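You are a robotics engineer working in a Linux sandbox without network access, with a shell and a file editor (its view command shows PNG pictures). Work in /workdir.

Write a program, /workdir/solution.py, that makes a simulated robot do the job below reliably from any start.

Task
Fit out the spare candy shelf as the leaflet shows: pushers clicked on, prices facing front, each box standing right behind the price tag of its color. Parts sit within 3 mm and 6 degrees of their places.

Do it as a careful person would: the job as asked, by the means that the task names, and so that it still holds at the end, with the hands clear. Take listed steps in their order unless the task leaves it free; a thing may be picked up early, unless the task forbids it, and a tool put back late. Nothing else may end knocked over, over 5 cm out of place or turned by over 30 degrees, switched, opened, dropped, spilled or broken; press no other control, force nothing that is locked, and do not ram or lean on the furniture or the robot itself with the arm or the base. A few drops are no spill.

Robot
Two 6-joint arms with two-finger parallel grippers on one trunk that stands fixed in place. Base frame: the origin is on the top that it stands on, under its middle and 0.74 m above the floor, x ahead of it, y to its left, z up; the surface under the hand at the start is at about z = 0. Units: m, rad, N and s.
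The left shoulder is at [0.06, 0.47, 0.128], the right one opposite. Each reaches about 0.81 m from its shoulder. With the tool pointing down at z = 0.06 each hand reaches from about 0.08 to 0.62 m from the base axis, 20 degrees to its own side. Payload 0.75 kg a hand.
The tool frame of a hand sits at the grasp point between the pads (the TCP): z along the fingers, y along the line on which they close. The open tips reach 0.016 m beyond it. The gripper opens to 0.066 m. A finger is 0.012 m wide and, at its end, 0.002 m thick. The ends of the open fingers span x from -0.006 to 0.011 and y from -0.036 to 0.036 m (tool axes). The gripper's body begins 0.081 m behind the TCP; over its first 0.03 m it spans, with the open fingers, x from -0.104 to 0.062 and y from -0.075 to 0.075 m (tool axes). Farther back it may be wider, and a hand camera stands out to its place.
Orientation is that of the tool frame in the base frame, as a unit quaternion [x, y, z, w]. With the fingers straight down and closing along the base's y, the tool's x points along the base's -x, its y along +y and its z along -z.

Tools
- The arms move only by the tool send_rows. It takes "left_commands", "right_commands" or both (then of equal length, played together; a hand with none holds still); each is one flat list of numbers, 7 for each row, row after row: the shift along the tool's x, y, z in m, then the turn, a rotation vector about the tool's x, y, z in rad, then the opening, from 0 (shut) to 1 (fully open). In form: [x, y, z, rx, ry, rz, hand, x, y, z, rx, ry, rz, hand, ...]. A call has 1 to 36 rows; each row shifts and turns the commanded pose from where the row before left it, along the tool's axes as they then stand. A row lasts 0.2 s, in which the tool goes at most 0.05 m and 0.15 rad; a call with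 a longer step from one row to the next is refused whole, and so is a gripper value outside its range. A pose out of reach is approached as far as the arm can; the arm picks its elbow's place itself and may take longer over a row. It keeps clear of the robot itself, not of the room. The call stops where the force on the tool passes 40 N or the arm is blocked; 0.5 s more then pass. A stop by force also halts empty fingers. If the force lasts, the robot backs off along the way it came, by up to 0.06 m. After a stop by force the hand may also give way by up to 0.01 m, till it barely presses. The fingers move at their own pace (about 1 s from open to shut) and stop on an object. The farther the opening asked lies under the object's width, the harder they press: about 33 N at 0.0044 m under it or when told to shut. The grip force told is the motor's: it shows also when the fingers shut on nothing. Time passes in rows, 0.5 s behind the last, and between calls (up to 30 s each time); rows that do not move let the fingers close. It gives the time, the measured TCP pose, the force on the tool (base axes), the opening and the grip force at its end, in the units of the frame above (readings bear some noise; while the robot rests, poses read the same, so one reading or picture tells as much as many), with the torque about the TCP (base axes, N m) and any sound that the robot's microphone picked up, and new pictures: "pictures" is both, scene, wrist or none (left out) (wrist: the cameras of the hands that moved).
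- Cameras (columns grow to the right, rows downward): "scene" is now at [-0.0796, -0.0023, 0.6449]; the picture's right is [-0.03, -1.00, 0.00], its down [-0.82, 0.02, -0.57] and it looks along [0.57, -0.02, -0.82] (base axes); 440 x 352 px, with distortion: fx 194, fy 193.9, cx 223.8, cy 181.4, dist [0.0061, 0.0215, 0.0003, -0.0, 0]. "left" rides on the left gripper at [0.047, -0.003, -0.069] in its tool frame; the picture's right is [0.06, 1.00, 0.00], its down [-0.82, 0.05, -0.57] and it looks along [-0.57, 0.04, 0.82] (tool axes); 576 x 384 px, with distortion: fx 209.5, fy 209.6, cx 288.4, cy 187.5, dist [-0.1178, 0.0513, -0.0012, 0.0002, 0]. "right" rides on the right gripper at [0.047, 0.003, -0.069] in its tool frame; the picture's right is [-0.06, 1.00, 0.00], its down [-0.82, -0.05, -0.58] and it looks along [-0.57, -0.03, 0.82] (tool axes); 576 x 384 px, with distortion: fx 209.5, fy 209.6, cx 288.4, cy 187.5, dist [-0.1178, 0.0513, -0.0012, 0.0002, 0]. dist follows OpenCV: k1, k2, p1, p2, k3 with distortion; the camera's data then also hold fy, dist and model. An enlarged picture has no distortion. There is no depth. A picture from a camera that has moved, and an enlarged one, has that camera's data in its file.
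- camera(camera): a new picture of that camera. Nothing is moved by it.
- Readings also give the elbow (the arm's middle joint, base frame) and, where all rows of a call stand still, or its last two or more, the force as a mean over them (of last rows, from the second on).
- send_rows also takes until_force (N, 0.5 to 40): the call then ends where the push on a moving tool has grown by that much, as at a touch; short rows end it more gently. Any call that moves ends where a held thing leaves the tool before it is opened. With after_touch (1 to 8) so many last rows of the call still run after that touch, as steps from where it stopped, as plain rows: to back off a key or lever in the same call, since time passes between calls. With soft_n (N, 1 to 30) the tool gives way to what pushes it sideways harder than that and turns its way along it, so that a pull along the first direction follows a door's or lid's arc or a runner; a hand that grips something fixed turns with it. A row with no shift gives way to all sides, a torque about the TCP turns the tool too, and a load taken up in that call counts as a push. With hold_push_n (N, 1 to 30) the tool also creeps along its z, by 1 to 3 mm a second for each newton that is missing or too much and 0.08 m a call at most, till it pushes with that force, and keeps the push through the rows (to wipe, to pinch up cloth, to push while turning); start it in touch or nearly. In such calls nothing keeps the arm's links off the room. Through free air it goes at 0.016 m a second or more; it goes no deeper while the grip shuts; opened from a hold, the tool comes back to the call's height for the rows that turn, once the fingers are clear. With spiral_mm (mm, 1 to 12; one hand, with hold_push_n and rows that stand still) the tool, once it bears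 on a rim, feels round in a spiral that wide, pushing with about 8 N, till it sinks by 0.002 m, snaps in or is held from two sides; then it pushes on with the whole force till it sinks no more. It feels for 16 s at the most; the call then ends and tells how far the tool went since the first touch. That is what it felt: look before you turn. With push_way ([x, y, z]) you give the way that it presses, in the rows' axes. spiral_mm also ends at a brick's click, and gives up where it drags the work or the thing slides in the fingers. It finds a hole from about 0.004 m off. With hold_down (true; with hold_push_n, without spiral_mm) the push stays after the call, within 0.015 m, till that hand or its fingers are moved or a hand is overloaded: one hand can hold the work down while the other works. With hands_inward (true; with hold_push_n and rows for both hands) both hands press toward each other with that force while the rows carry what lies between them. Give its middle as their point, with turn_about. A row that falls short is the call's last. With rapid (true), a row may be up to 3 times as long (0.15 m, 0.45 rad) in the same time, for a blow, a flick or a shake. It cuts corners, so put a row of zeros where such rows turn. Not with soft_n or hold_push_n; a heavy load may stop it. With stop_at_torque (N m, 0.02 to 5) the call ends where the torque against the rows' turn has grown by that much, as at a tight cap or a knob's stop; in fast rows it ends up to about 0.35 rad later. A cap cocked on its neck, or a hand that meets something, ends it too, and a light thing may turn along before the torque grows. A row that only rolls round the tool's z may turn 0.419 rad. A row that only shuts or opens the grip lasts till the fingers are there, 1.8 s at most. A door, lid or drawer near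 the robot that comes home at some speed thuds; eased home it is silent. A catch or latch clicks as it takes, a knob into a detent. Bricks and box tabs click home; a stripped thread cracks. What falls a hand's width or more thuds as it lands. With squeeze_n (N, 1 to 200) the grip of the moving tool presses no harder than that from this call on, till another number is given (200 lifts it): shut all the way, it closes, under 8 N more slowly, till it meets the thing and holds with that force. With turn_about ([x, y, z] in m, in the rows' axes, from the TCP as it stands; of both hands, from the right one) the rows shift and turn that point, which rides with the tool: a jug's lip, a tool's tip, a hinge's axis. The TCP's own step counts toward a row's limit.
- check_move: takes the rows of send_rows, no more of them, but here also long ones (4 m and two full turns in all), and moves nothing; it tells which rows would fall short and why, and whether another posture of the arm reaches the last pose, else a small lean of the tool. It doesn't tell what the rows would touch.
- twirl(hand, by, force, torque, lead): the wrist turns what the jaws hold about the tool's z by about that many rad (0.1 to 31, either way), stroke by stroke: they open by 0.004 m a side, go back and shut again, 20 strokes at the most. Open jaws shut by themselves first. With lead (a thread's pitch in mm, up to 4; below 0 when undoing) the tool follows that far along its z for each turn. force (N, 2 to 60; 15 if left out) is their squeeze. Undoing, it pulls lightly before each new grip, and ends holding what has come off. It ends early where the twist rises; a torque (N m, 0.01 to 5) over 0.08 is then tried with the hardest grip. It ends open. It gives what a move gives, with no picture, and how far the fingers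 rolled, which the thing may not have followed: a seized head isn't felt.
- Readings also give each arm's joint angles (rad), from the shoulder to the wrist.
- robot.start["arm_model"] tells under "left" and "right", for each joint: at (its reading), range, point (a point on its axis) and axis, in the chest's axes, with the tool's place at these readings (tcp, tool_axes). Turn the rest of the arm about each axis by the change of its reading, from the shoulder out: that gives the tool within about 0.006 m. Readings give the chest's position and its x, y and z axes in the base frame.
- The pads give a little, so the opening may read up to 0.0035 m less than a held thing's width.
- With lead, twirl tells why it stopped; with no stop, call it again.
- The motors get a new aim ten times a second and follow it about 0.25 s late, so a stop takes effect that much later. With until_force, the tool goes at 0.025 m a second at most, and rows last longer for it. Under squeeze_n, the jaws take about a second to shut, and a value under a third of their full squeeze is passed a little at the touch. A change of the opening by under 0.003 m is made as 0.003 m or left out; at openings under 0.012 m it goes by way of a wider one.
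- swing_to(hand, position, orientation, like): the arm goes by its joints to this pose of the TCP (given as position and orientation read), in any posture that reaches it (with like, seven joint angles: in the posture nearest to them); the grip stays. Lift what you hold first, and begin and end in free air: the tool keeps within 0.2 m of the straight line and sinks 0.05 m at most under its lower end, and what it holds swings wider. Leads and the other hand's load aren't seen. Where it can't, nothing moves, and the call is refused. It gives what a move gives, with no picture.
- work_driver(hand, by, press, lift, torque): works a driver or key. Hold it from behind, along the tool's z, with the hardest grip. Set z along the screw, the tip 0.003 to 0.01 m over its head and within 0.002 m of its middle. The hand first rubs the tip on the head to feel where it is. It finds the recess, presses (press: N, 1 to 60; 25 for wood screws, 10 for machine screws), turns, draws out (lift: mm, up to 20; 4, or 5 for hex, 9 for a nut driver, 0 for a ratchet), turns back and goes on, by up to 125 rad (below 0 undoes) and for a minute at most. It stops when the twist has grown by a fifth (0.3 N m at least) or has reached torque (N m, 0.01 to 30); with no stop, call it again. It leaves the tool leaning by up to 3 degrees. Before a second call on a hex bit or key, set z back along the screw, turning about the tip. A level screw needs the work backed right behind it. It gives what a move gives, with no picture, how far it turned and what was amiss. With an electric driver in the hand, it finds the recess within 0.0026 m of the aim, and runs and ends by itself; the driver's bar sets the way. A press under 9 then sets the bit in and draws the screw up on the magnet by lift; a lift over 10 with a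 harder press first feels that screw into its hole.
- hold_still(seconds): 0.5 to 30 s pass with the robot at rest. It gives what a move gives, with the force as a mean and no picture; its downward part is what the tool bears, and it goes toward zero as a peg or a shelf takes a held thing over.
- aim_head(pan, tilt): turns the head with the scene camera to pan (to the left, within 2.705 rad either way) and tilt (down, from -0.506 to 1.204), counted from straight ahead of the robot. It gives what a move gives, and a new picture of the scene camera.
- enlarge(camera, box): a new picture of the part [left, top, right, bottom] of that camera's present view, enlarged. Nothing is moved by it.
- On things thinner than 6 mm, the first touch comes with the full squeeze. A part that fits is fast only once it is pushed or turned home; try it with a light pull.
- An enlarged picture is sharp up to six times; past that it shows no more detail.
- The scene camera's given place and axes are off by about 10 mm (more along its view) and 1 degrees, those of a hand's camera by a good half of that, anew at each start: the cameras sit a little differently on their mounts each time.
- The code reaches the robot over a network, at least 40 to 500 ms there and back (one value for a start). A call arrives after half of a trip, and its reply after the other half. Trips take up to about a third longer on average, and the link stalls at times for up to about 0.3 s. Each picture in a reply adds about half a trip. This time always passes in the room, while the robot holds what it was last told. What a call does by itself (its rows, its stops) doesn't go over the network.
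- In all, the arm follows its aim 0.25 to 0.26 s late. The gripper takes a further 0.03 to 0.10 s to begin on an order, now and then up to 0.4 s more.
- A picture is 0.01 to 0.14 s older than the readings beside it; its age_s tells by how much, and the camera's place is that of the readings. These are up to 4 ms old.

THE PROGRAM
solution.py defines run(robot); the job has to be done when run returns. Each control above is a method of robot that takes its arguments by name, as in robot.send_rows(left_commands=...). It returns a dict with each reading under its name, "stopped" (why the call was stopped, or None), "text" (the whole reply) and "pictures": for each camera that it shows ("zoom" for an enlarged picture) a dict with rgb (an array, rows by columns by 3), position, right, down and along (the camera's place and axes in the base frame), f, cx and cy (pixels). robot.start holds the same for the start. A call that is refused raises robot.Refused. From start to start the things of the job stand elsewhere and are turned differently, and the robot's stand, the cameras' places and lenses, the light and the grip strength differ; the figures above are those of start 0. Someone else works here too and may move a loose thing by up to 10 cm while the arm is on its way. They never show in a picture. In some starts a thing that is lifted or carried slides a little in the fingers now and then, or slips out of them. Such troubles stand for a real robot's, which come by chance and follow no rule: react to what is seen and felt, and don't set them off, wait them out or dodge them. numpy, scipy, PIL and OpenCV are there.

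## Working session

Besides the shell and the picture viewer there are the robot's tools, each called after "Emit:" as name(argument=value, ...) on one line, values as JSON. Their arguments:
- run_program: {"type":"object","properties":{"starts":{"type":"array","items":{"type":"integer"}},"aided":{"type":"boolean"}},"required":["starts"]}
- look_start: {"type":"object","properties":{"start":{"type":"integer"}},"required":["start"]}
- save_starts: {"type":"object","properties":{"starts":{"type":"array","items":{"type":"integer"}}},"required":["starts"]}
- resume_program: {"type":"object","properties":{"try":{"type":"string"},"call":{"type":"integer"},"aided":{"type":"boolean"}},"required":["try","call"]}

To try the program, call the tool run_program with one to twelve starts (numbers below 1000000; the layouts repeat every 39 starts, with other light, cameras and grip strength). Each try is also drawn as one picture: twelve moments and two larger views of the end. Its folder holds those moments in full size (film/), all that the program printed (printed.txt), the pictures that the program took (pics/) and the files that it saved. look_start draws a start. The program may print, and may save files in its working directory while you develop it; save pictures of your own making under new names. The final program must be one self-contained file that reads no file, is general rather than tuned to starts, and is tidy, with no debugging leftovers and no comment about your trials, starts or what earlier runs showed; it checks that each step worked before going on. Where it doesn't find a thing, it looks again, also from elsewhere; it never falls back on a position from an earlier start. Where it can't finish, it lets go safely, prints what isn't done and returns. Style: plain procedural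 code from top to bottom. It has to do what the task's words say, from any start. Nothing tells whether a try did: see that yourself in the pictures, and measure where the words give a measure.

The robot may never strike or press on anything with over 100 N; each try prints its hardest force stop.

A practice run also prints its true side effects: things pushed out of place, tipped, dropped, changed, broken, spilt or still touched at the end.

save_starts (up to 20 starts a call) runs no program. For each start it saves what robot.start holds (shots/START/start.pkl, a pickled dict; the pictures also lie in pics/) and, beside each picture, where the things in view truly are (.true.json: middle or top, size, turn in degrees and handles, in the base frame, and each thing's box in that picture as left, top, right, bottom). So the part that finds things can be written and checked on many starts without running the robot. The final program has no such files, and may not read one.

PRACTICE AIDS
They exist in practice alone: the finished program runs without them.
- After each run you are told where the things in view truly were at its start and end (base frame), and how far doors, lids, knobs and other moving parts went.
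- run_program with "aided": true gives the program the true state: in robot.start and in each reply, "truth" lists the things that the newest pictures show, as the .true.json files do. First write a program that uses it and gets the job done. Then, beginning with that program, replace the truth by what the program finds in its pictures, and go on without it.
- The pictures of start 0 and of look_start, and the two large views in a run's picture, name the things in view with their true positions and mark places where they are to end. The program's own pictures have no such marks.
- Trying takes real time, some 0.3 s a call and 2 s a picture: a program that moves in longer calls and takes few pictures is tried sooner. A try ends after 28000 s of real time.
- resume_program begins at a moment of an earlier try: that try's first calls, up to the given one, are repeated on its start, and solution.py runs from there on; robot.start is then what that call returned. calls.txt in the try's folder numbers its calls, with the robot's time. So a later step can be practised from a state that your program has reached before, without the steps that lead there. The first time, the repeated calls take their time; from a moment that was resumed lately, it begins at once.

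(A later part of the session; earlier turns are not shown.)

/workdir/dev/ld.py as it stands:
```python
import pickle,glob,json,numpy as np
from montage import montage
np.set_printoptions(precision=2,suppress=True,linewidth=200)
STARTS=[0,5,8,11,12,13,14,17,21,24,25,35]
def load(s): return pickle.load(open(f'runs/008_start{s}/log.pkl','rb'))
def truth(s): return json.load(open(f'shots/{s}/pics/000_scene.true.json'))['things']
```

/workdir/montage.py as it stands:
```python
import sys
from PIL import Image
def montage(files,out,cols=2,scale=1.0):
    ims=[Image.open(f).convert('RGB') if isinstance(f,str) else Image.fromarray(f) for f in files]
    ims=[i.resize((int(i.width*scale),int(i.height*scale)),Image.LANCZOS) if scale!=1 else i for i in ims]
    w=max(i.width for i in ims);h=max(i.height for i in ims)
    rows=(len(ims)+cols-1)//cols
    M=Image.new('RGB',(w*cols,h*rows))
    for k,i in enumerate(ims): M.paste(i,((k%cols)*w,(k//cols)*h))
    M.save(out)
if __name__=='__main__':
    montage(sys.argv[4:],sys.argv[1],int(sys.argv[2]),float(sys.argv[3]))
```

```bash
cd /workdir && ls runs && cat runs/013_start5/log.txt | cut -c1-220 | tail -120
```

```text
002_start1
004_start0
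005_start0
006_start0
007_start0
007_start4
008_start0
008_start11
008_start12
008_start13
008_start14
008_start17
008_start21
008_start24
008_start25
008_start35
008_start5
008_start8
009_start0
009_start13
010_start0
010_start13
010_start5
011_start0
012_start0
012_start5
013_start0
013_start13
013_start5
     lower [-0.6 -0.2  0.1  0.3 -0.1] z 43.6 [-2.9  9.4 -1.6] 
     lower [-0.1 -0.6  0.2  0.3 -0.1] z 41.4 [-4.2 10.1 -1.6] 
     lower [-0.1 -0.7  0.2  0.4 -0.1] z 41.0 [-4.8 10.9 -2.4] 
     lower [ 0.1 -1.1  0.1  0.3 -0.2] z 39.7 [ 2.2 -6.4  0.6] 
     lower [-0.2 -0.6  0.2  0.4 -0.2] z 38.3 [ 3.1 -9.6  0.3] 
     lower [-0.5 -0.2  0.3  0.4 -0.4] z 34.1 [  3.6 -11.    0. ] 
     lower [ 0.2  0.7 -0.1  0.3 -0.4] z 32.4 [ 1.9 -5.6  1. ] 
     lower [ 0.1  0.4 -0.3  0.3 -0.3] z 27.2 [ 1.5 -3.3  1.4] 
     lower [ 0.3  0.2 -0.4  0.3 -0.3] z 24.8 [ 0.9 -2.4  1.7] 
     lower [ 0.5 -0.6 -0.6  0.2 -0.3] z 24.5 [ 0.7 -1.2  1.9] 
     lower [ 0.2  0.  -0.6  0.2 -0.3] z 21.4 [ 1.  -2.4  1.9] 
     lower [ 0.2  0.1 -0.4  0.2 -0.3] z 18.7 [-1.6  3.5  0.5] 
     lower [ 0.1 -0.1  0.2  0.1  0.1] z 14.8 [-2.4  5.7  0.1] 
     lower [-0.  -0.3  0.2  0.1  0. ] z 10.3 [-3.5  8.6 -1. ] 
     lower [-0.1 -0.2  0.2  0.1  0. ] z 8.8 [-5.8 12.8 -0.1] 
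     lower [-0.  0.  0.  0.  0.] z 8.7 [-6.1 13.2  1.4] 
     lower [-0.  0. -0.  0.  0.] z 8.7 [-0.1 -1.3  3.3] 
     lower [ 0.3 -0.1 -0.1 -0.1  0.1] z 7.1 [ 0.2 -2.9  5. ] 
    shelf 0.85 [ 0. -0. -0.]
    view scene 0.85 [ 0.  0. -0. -0.  0. -0.]
    view left 0.82 [ 0.1  0.2  0.1  0.1 -0.  -0. ]
    view right 0.80 [-0.4  0.2  0.2  0.1  0.1 -0.1]
   0100_done divider like 0.77 off [-0.5 -0.1  0.   0.   0.1  0. ] 208.8
PLAN divider 7.8 [('left', 50), ('right', 19)] 208.8
   0103_take divider like 0.89 moved [-2.4  1.3 -0.2  1.5 -0.1 -0.1] 214.5
   0105_take divider like 0.84 moved [-2.2 -0.3 -0.3 -0.2  0.1  0. ] 217.2
   closed 0.0022 [-0.4 -0.   0.  -0.2  0.1  0. ]
   0109_grip divider like 0.76 moved [-4.   0.2  0.3 -0.8  2.8 -0.5] 223.2
   0113_take divider like 0.72 moved [-0.1 -0.1  3.6  0.   1.2 -0.2] 235.9
   0115_take divider like 0.60 moved [ 2.2 -0.3 -0.2 -0.3  0.4  0.3] 238.4
   closed 0.0022 [-0.4  0.2 -0.3  0.  -0.5 -0.1]
   0121_grip divider like 0.61 moved [-0.6 -0.1  1.2 -0.1  3.9  0.9] 247.1
    shelf 0.79 [-0.  0. -0.]
    view scene 0.80 [-0.3  0.   0.5 -0.1 -0.1 -0. ]
    view left 0.82 [-0.2  0.   0.2  0.  -0.   0.1]
    view right 0.81 [ 0.2 -0.2  0.4  0.1 -0.1  0.1]
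   0129_grip divider like 0.75 moved [-3.3 -0.1  2.7 -0.1  0.3 -0.4] 268.3
    shelf 0.79 [0. 0. 0.]
    view scene 0.81 [-0.3  0.   0.4 -0.1 -0.  -0. ]
    view left 0.85 [-0.3  0.1  0.2  0.   0.   0. ]
    view right 0.73 [ 0.1  0.3  0.4  0.  -0.2  0.1]
   0137_grip divider like 0.76 moved [-1.6  0.5 -0.6  0.1  0.   0. ] 275.3
     lower [-0.6 -0.3 -0.1 -0.   0.1] z 44.5 [-0.8 -0.6  1.3] 
     lower [ 0.  -0.8 -0.3  0.1  0. ] z 41.0 [-0.6 -1.4  0.5] 
     lower [ 0.4 -0.1 -0.2  0.1  0. ] z 40.3 [-1.1 -2.   0.8] 
     lower [ 0.3 -0.1 -0.3  0.1  0. ] z 39.3 [-1.2 -2.6  0.6] 
     lower [ 0.4  0.3 -0.5  0.2 -0. ] z 37.0 [-2.9 -6.  -0.1] 
     lower [ 1.   0.6 -0.5  0.2 -0.1] z 36.1 [-1.9 -6.7 -0.2] 
     lower [-0.5  0.2 -0.2 -0.1 -0.1] z 32.2 [0.6 2.9 0.9] 
     lower [-0.4  0.4 -0.7  0.1 -0.1] z 26.8 [-2.2 -5.2  0.3] 
     lower [ 0.3  0.7 -0.4 -0.  -0.1] z 26.0 [0.6 3.2 0.5] 
     lower [ 0.2  0.  -0.3 -0.1 -0.1] z 23.8 [0.9 3.2 0.7] 
     lower [ 0.3  0.8 -0.2 -0.1 -0.2] z 22.6 [-1.8 -2.   1.3] 
     lower [ 0.3 -0.5 -0.2 -0.2 -0.1] z 20.1 [0.5 2.9 0.5] 
     lower [ 0.1 -0.6 -0.3 -0.1 -0.1] z 18.1 [-1.6 -2.7  0.6] 
     lower [ 0.3  0.7 -0.2  0.1 -0. ] z 13.8 [-3.9 -5.6  0.7] 
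     lower [-0.  -0.2  0.4 -0.2 -0.1] z 10.6 [-0.2  2.3  1.4] 
     lower [ 0.2 -0.  -0.2  0.  -0. ] z 8.3 [-2.2 -2.6  1.5] 
     lower [-0.3 -0.4 -0.2  0.1  0.1] z 6.1 [-2.5 -4.7  0.9] 
     lower [ 0.2  0.2 -0.  -0.   0. ] z 5.2 [-3.  -4.5  1.1] 
     lower [ 0.1  0.5 -0.   0.  -0.1] z 4.6 [-4.5 -7.   2.4] 
     lower [ 0.1  0.3  0.1 -0.2 -0.1] z 4.3 [-3.1  1.   7.7] 
    shelf 0.78 [ 0.  0. -0.]
    view scene 0.79 [-0.3  0.1  0.8 -0.1 -0.1 -0. ]
    view left 0.79 [-0.1 -0.3  0.  -0.1 -0.   0.1]
    view right 0.83 [ 0.1  0.1  0.5  0.1 -0.   0.1]
   0165_done divider like 0.86 off [ 0.4  0.1 -0.   0.2 -0.  -0. ] 311.8
PLAN pusher 2.9 [('left', 44)] 311.8
   0168_take pusher like 0.85 moved [-0.2 -0.1  1.2 -0.3 -0.1  0.1] 318.1
   0172_take pusher like 0.81 moved [-0.1 -0.1  0.  -0.2 -0.   0.1] 323.5
   closed 0.0029 [-0.7  0.6  0.2  0.5  0.1 -0.1]
   0178_grip pusher like 0.85 moved [ 1.  -0.2 -0.2 -0.2 -1.5  0. ] 332.4
    shelf 0.83 [0. 0. 0.]
    view scene 0.77 [-0.1 -0.  -0.1  0.  -0.1  0. ]
    view left 0.85 [ 0.1  0.1 -0.5 -0.   0.2 -0. ]
    view right 0.83 [-0.4  0.3 -0.5 -0.   0.   0. ]
   0185_grip pusher like 0.73 moved [-2.5  0.1  1.3 -0.1  1.9 -0.1] 343.6
    shelf 0.84 [ 0. -0. -0.]
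    view scene 0.83 [-0.2  0.1  0.1 -0.1 -0.  -0. ]
    view left 0.78 [ 0.3 -0.1 -1.  -0.2 -0.1  0.1]
    view right 0.80 [-0.5  0.3 -0.5 -0.1  0.1  0.1]
   0194_grip pusher like 0.72 moved [-0.2 -0.  -0.2  0.   0.4 -0.1] 354.0
     lower [-0.3  1.   1.3  0.8  0.5] z 18.8 [ 7.1 -9.5  0.1] 
     lower [-0.3 -0.2  1.1  0.6  0.5] z 18.8 [ 4.5 -5.8  0.3] 
     lower [-0.1 -0.8  1.   0.6  0.5] z 17.4 [ 5.1 -7.   0.8] 
     lower [ 0.8 -0.3  0.9  0.5  0.5] z 16.3 [ 3.5 -5.3  0.3] 
     lower [ 0.1 -0.3  1.   0.6  0.5] z 14.5 [ 5.3 -6.6  0.6] 
     lower [ 0.3 -0.7  0.9  0.5  0.5] z 13.6 [ 4.7 -5.9  1.2] 
     lower [-0.3  0.2  1.   0.5  0.5] z 10.7 [ 6.  -8.1  1.1] 
     lower [ 0.2 -0.4 -0.2 -0.1 -0. ] z 10.5 [ 6.3 -8.2  3.7] 
     lower [-0.   0.1 -0.  -0.   0. ] z 10.5 [ 6.2 -7.6  4.4] 
     lower [ 0.   0.  -0.2 -0.1  0. ] z 10.4 [ 4.8 -5.4  6.8] 
     press 12 [60.5 80.9 10.4  0.7  0.2  0.5] [-8.54, 9.66, 6.79] 
     press 18 [60.7 81.1 10.6  0.8  0.2  0.5] [-12.37, 11.63, 13.43] 
     press 24 [61.  81.2 10.5  0.8  0.2  0.5] [-11.35, 7.14, 18.59] 
  !! call 208 374.7 None {'heard': 'snap'}
     press 30 [61.2 81.5  9.   1.   0.2  0.5] [-12.28, 7.11, 23.4] {'heard': 'snap'}
     press 35 [61.3 81.6  9.   1.   0.2  0.5] [-17.44, 11.42, 27.21] 
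    shelf 0.49 [ 8.  -4.8  3.5]
    view scene 0.56 [ 1.1 -0.4  1.7  0.2  0.  -0. ]
    view left 0.21 [-0.3  0.8 -0.2 -0.5  0.   0. ]
    view right 0.06 [ 0.4 -1.2 -0.5  0.   0.1  0.1]
   0220_grip pusher like 0.70 moved [ 0.8 -0.3  1.9  0.  -1.8  0.3] 388.0
     lower [-0.9 -2.1  4.6  1.  -0. ] z 22.4 [ -9.9  16.3 -10.1] 
     lower [-0.8 -0.9  4.8  1.1 -0.1] z 19.2 [ 6.2 -8.1 -6.4] 
     lower [-0.7 -0.1  4.9  1.2 -0.2] z 16.9 [ 6.6 -9.6 -6.7] 
     lower [-0.3  0.3  4.9  1.3 -0.2] z 14.1 [  7.1 -10.2  -6.5] 
     lower [ 0.3 -0.   4.8  1.2 -0.2] z 13.5 [ 6.1 -8.5 -6.4] 
     lower [ 0.4  0.6  4.9  1.2 -0.2] z 11.4 [ 6.3 -8.6 -6.5] 
     lower [0.3 0.9 0.1 0.  0. ] z 8.2 [ 6.3 -7.7 -6.8] 
     lower [ 0.6 -0.  -0.1 -0.  -0. ] z 6.4 [  8.2 -11.2  -3.5] 
     lower [ 0.1  0.2 -0.  -0.   0. ] z 6.4 [ 3.8 -5.  -3.8] 
     lower [-0.1  0.2 -0.1 -0.1 -0. ] z 6.4 [  8.  -10.9  -0.4] 
     press 12 [61.4 82.6  6.3  4.7  1.2 -0.2] [-3.73, 0.31, 7.29] 
     press 18 [61.5 82.6  6.3  4.7  1.1 -0.2] [-6.98, 1.17, 14.76] 
     press 24 [61.4 82.7  6.2  4.7  1.1 -0.2] [-6.08, -2.18, 22.27] 
     press 30 [61.5 82.6  6.2  4.6  1.1 -0.2] [-9.4, -0.73, 27.86] 
     press 35 [61.6 82.6  6.2  4.6  1.1 -0.2] [-15.06, 4.07, 31.6] 
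  !! call 240 418.8 None {'left hand out of reach, approached as far as the arm can': 'row 1 (row 1: the arm is stretched; short by 0.006 m and 0.0 rad)'}
TROUBLE the left arm was stopped: out of reach [418.8, 240]
```

```bash
cd /workdir && cat runs/013_start0/log.txt | cut -c1-200 | tail -100; cat dev/lib.py; cat dev/t12.py
```

```text
     lower [ 0.2 -0.5 -0.  -0.  -0. ] z 9.0 [-3.8  7.9 -0.3] 
     lower [0.  0.4 0.2 0.1 0. ] z 7.3 [-4.8  8.6 -0.8] 
     lower [ 0.3 -0.3 -0.2 -0.1 -0. ] z 5.1 [ 3.4 -6.8  1.9] 
     lower [ 0.1 -0.2 -0.1 -0.1  0. ] z 4.9 [ 3.8 -9.1  4.5] 
     lower [ 0.  -0.2 -0.1 -0.   0. ] z 4.8 [ 3.  -8.2  6. ] 
    shelf 0.83 [-0. -0. -0.]
    view scene 0.84 [ 0.2  0.  -0.3 -0.   0.  -0. ]
    view left 0.82 [ 0.2 -0.3  0.1  0.1  0.   0.1]
    view right 0.73 [ 0.   0.1 -0.1  0.1 -0.  -0.1]
   0104_done divider like 0.74 off [-0.5  1.1  0.4  1.2 -0.1 -0.1] 229.1
PLAN divider 4.7 [('left', 17)] 229.1
   0107_take divider like 0.88 moved [ 0.5  0.8 -0.6 -1.5  0.4  0.3] 236.1
   0112_take divider like 0.75 moved [ 1.4 -1.2 -1.1 -1.1  0.  -0. ] 244.0
   closed 0.0021 [ 1.7 -0.1  0.4 -0.  -0.  -0.1]
   0117_grip divider like 0.58 moved [ 0.1  0.3  0.7 -0.1 -0.5 -0.5] 252.8
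    shelf 0.63 [ 0.1  0.  -0. ]
    view scene 0.61 [ 0.   0.  -0.2 -0.  -0.1 -0. ]
    view left 0.70 [-0.6  0.1 -0.  -0.4 -0.2 -0. ]
    view right 0.73 [-0.6 -0.2 -0.2  0.1 -0.   0. ]
   0124_grip divider like 0.61 moved [-1.1 -0.4 -1.7 -0.2  1.2 -0.6] 268.1
    shelf 0.65 [ 0.1 -0.   0. ]
    view scene 0.65 [-0.   0.  -0.3 -0.  -0.1 -0. ]
    view left 0.74 [-0.8 -0.4  0.2  0.   0.  -0. ]
    view right 0.74 [-0.6 -0.1 -0.1  0.1 -0.  -0. ]
   0145_grip divider like 0.71 moved [ 0.6 -0.1 -0.3  0.3  0.3  0.3] 298.7
     lower [ 0.4  0.9 -0.3 -0.3 -0.5] z 42.6 [  3.5 -17.3  -1.7] 
     lower [ 0.5  1.5 -0.4 -0.4 -0.4] z 39.5 [  2.9 -13.5  -1.7] 
     lower [ 0.4 -0.4 -1.3 -0.7  0. ] z 43.9 [-2.5 14.1 -1.1] 
     lower [-0.1 -0.5 -1.3 -0.6  0.1] z 42.2 [-2.3 12.4 -0.9] 
     lower [-0.  -1.5 -1.3 -0.6  0.1] z 39.4 [-2.7 15.  -1.1] 
     lower [-0.2 -0.1 -0.9 -0.6  0.1] z 37.5 [  2.8 -11.3  -0.5] 
     lower [-0.4 -0.5 -1.  -0.5  0. ] z 34.8 [  2.8 -11.6  -0.7] 
     lower [ 0.   1.2 -0.7 -0.5 -0.4] z 25.4 [  2.9 -14.3  -1.4] 
     lower [ 0.7  0.3 -1.1 -0.5 -0.3] z 24.6 [ 1.9 -9.1 -0.6] 
     lower [-1.5  0.3 -1.3 -0.6  0.1] z 20.1 [ 1.9 -6.1 -0.6] 
     lower [ 0.5 -0.1 -1.5 -0.6 -0. ] z 19.4 [ 1.4 -9.3 -0.5] 
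     lower [ 0.5  0.1 -1.6 -0.7  0.1] z 16.4 [ 1.9 -8.1  0.2] 
     lower [-0.1 -0.2  0.1  0.   0. ] z 14.4 [-1.6  7.6  0.7] 
     lower [ 0.1 -0.1  0.3 -0.  -0. ] z 8.7 [-2.6 13.6  0.1] 
     lower [-0.  -0.3 -0.1 -0.1  0. ] z 7.7 [ 1.7 -8.   0.1] 
     lower [-0.1  0.2 -0.  -0.2 -0.2] z 4.4 [  2.5 -10.8   0.5] 
     lower [ 0.  -0.1 -0.   0.   0. ] z 4.2 [-0.1 -0.1  0.3] 
     lower [ 0.4 -0.3 -0.2 -0.1  0.1] z 3.6 [ 1.2 -6.6  3.3] 
    shelf 0.67 [-0.1 -0.1  0.1]
    view scene 0.68 [-0.3  0.1  0.4 -0.  -0.  -0. ]
    view left 0.77 [-0.5 -0.4  0.1  0.   0.  -0. ]
    view right 0.71 [-0.6  0.  -0.1 -0.  -0.  -0.1]
   0171_done divider like 0.78 off [-0.6 -0.2  0.2 -0.   0.9 -0. ] 338.3
PLAN pusher 2.8 [('left', 25)] 338.3
   0175_take pusher like 0.90 moved [ 1.6  1.3  0.3  0.3 -0.8  0.7] 353.1
   0177_take pusher like 0.90 moved [ 0.3  0.1 -0.2 -0.   0.  -0.1] 356.0
   closed 0.0029 [-0.9  1.3  2.2 -0.3 -0.2 -0. ]
   0182_grip pusher like 0.76 moved [-0.   0.2  0.4  0.3  0.  -0.4] 365.0
    shelf 0.82 [ 0.   0.  -0.1]
    view scene 0.79 [-0.1  0.2 -0.1 -0.1 -0.  -0. ]
    view left 0.84 [-0.2 -0.1 -0.1  0.1 -0.  -0.1]
    view right 0.80 [-0.5 -0.  -0.2  0.1 -0.  -0. ]
   0189_grip pusher like 0.76 moved [ 0.  -0.3 -0.2 -0.1  0.  -0.2] 373.1
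    shelf 0.83 [-0.1  0.1  0. ]
    view scene 0.84 [-0.4  0.1  0.3 -0.1 -0.2  0. ]
    view left 0.83 [-0.1 -0.3  0.1  0.2 -0.1 -0. ]
    view right 0.66 [-0.5 -0.  -0.2  0.1 -0.1 -0. ]
   0197_grip pusher like 0.69 moved [-0.1 -0.  -0.3 -0.3 -0.1  0. ] 383.1
     lower [0.3 0.1 0.1 0.3 0. ] z 22.6 [ 0.5 -0.1  1.6] 
     lower [ 0.  -0.7  0.2  0.3 -0. ] z 20.4 [0.2 0.7 2. ] 
     lower [ 0.  -0.9  0.1  0.3 -0. ] z 20.3 [ 0.8 -1.4  2.4] 
     lower [0.2 0.3 0.2 0.3 0. ] z 17.7 [ 0.7 -1.7  2. ] 
     lower [ 0.3  0.6  0.4  0.5 -0. ] z 14.1 [-1.5  0.7  1.6] 
     lower [0.6 0.2 0.4 0.4 0. ] z 13.1 [-1.6  2.2  0.8] 
     lower [0.6 0.  0.4 0.5 0. ] z 12.0 [-1.5  2.3  1.2] 
     lower [-0.1 -0.   0.1  0.   0. ] z 10.5 [-6.7  8.2  2.5] 
     lower [-0.  0.  0.  0.  0.] z 10.5 [-4.5  5.9  3.9] 
     lower [-0.  0.  0.  0.  0.] z 10.5 [-3.4  5.4  5. ] 
     lower [-0.  -0.2 -0.   0.1 -0.1] z 10.5 [-9.6 11.1  7.2] 
     press 12 [60.6 80.9 10.5  0.5  0.5 -0.1] [-7.61, 2.19, 11.45] 
  !! call 210 406.2 None {'heard': 'snap'}
     press 18 [60.2 81.3  9.5  0.8  0.7 -0.2] [-11.25, 2.4, 15.52] {'heard': 'snap'}
     press 24 [60.3 81.4  9.5  0.8  0.7 -0.2] [-8.57, -5.12, 20.91] 
     press 30 [60.6 81.7  9.5  0.7  0.4 -0.1] [-10.96, -6.91, 27.85] 
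     press 35 [61.3 81.8  9.5  0.7  0.2 -0.2] [-15.4, -4.4, 32.1] 
    shelf 0.50 [10.4 -9.5  4.2]
    view scene 0.63 [-1.4 -0.2  4.   0.3  0.3 -0. ]
    view left 0.01 [ 0.1  0.1 -0.1  0.  -0.   0. ]
    view right 0.06 [-0.3 -0.3 -0.   0.   0.   0.1]
   0223_grip pusher like 0.67 moved [-0.9 -0.4  1.2  0.3  5.8 -0.4] 423.3
     lower [-1.8 -1.3  4.3  1.8  0.4] z 22.8 [-11.8  14.9 -12.2] 
     lower [-0.2 -2.6  4.   1.8  0.2] z 22.4 [-12.2  14.9 -11.7] 
     lower [-0.3 -2.5  4.   1.8  0.2] z 22.4 [ 0.8 -1.9 -9.6] 
     lower [-0.3 -1.4  4.1  2.1  0.1] z 18.0 [  7.6 -10.2  -7.4] 
     lower [-0.4  0.8  4.3  2.2  0.1] z 12.4 [  9.7 -12.5  -7.9] 
     lower [-0.2  1.   0.1  0.1 -0. ] z 9.6 [ 10.6 -13.4  -8.5] 
     lower [ 0.2  0.4 -0.2 -0.1  0.1] z 8.3 [ 11.6 -15.6  -7.6] 
     lower [-0.1  0.  -0.2 -0.1  0. ] z 8.3 [ 11.  -15.7  -6.8] 
     press 12 [60.1 83.1  8.5  4.1  1.9  0.1] [-8.89, 2.02, 9.7] 
     press 18 [60.2 83.1  8.6  4.1  1.8  0.1] [-10.99, 0.42, 15.01] 
     press 24 [60.2 83.2  8.7  4.1  1.8  0.1] [-7.75, -8.16, 23.07] 
     press 30 [64.3 84.   9.   4.2  1.   0.2] [-8.53, -10.12, 30.02] 
     press 35 [64.4 84.   9.1  4.2  0.9  0. ] [-12.47, -11.7, 34.65] 
  !! call 241 456.8 None {'left hand out of reach, approached as far as the arm can': 'row 2 (row 2: the arm is stretched; short by 0.003 m and 0.0 rad)'}
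TROUBLE the left arm was stopped: out of reach [456.8, 241]
import glob as _g
for _f in sorted(_g.glob('/workdir/src/[a-f]_*.py')): exec(compile(open(_f).read(),_f,'exec'))
import pickle,json,time
from montage import montage
np.set_printoptions(precision=2,suppress=True,linewidth=200)
def draw(model,T,view,others=(),img=None,scale=1.5):
    if img is None: img=cv2.resize(view['rgb'].astype(np.uint8),None,fx=scale,fy=scale,interpolation=cv2.INTER_CUBIC)
    e=seen_edges(model,T,view,others)
    if len(e['uv'])<2: return img
    off,q=find_edges(model,view,e,2)
    for uv,o,qq in zip(e['uv'],off,q):
        c=(0,255,0) if qq>0.3 and abs(o)<1 else (255,255,0) if qq>0.3 else (255,0,255)
        cv2.circle(img,tuple(np.round(((uv+0.5)*scale-0.5)*16).astype(int).tolist()),14,c,-1,cv2.LINE_AA,4)
    return img
def st(T): s=to_step(T);return np.r_[s[:3]*1000,s[3:]/DEG]
NOB=np.zeros((0,4))
exec(open('dev/lib.py').read());exec(open('src/g_main.py').read());exec(open('dev/ld.py').read())
import sys
print({k:len(v['grasps']['poses']) for k,v in KINDS.items()})
def mkworld(s):
    start=pickle.load(open(f'shots/{s}/start.pkl','rb'));tr=truth(s)
    arms={h:new_arm(h,start) for h in HANDS}
    for a in arms.values(): a['q']=PARKED
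    t=[t for t in tr if 'spare' in t['name']][0];S=shift(*t['centre'][:2])@turn(2,(t['yaw']+90)*DEG)@shift(-0.006)
    w=dict(arms=arms,shelf=S,leaflet=S@shift(.146,.3),parts=[],scene=camera_place(start['pictures']['scene']))
    for t in tr:
        n=t['name'];B=shift(*t['centre'][:2],0.004)@turn(2,(t['yaw']+90)*DEG)
        if n=='lane divider': p=new_part(n,'divider',DIVIDER)
        elif n=='lane pusher':
            p=new_part(n,'pusher',PUSHER);B=B@(shift(0.002) if t['tilt']<45 else shift(0.032,0,0.0202)@turn(1,-np.pi/2))
        elif 'tag' in n: p=new_part(n,'tag',TAGS[n.split()[0]])
        elif 'box' in n: p=new_part(n,'box',BOXES[{'raisin':'red','mint':'green','fruit':'yellow'}[n.split()[0]]])
        else: continue
        p['pose']=B;w['parts'].append(p)
    return w
if __name__=='__main__':
  for s in range(int(sys.argv[1]),39,2):
    w=mkworld(s);P=w['parts'];t0=time.time();out=[]
    K=lambda k,c=None:[p for p in P if p['kind']==k and (c is None or p['model']['colour']==c)]
    cs=['red','green','yellow']
    steps=[(K('divider'),(0,y*MM)) for y in GUIDES]+[(K('pusher'),(.06,y*MM)) for y in LANES]+[(K('tag',c),(-.1075,y*MM)) for c,y in zip(cs,LANES)]+[(K('box',c),(BOX_X*MM,y*MM)) for c,y in zip(cs,LANES)]
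    for cand,place in steps:
        pl=[(*plan(w,p,place),p) for p in cand if not p['done']]
        if not pl: out.append('--');continue
        c,ch,p=min(pl,key=lambda x:x[0]);out.append('%.0f'%c+''.join(h[0] for h,i in ch))
        p['done']=True;p['pose']=seats(w,p,place)[0]
    print(s,*out,'%.0fs'%(time.time()-t0),flush=True)
```

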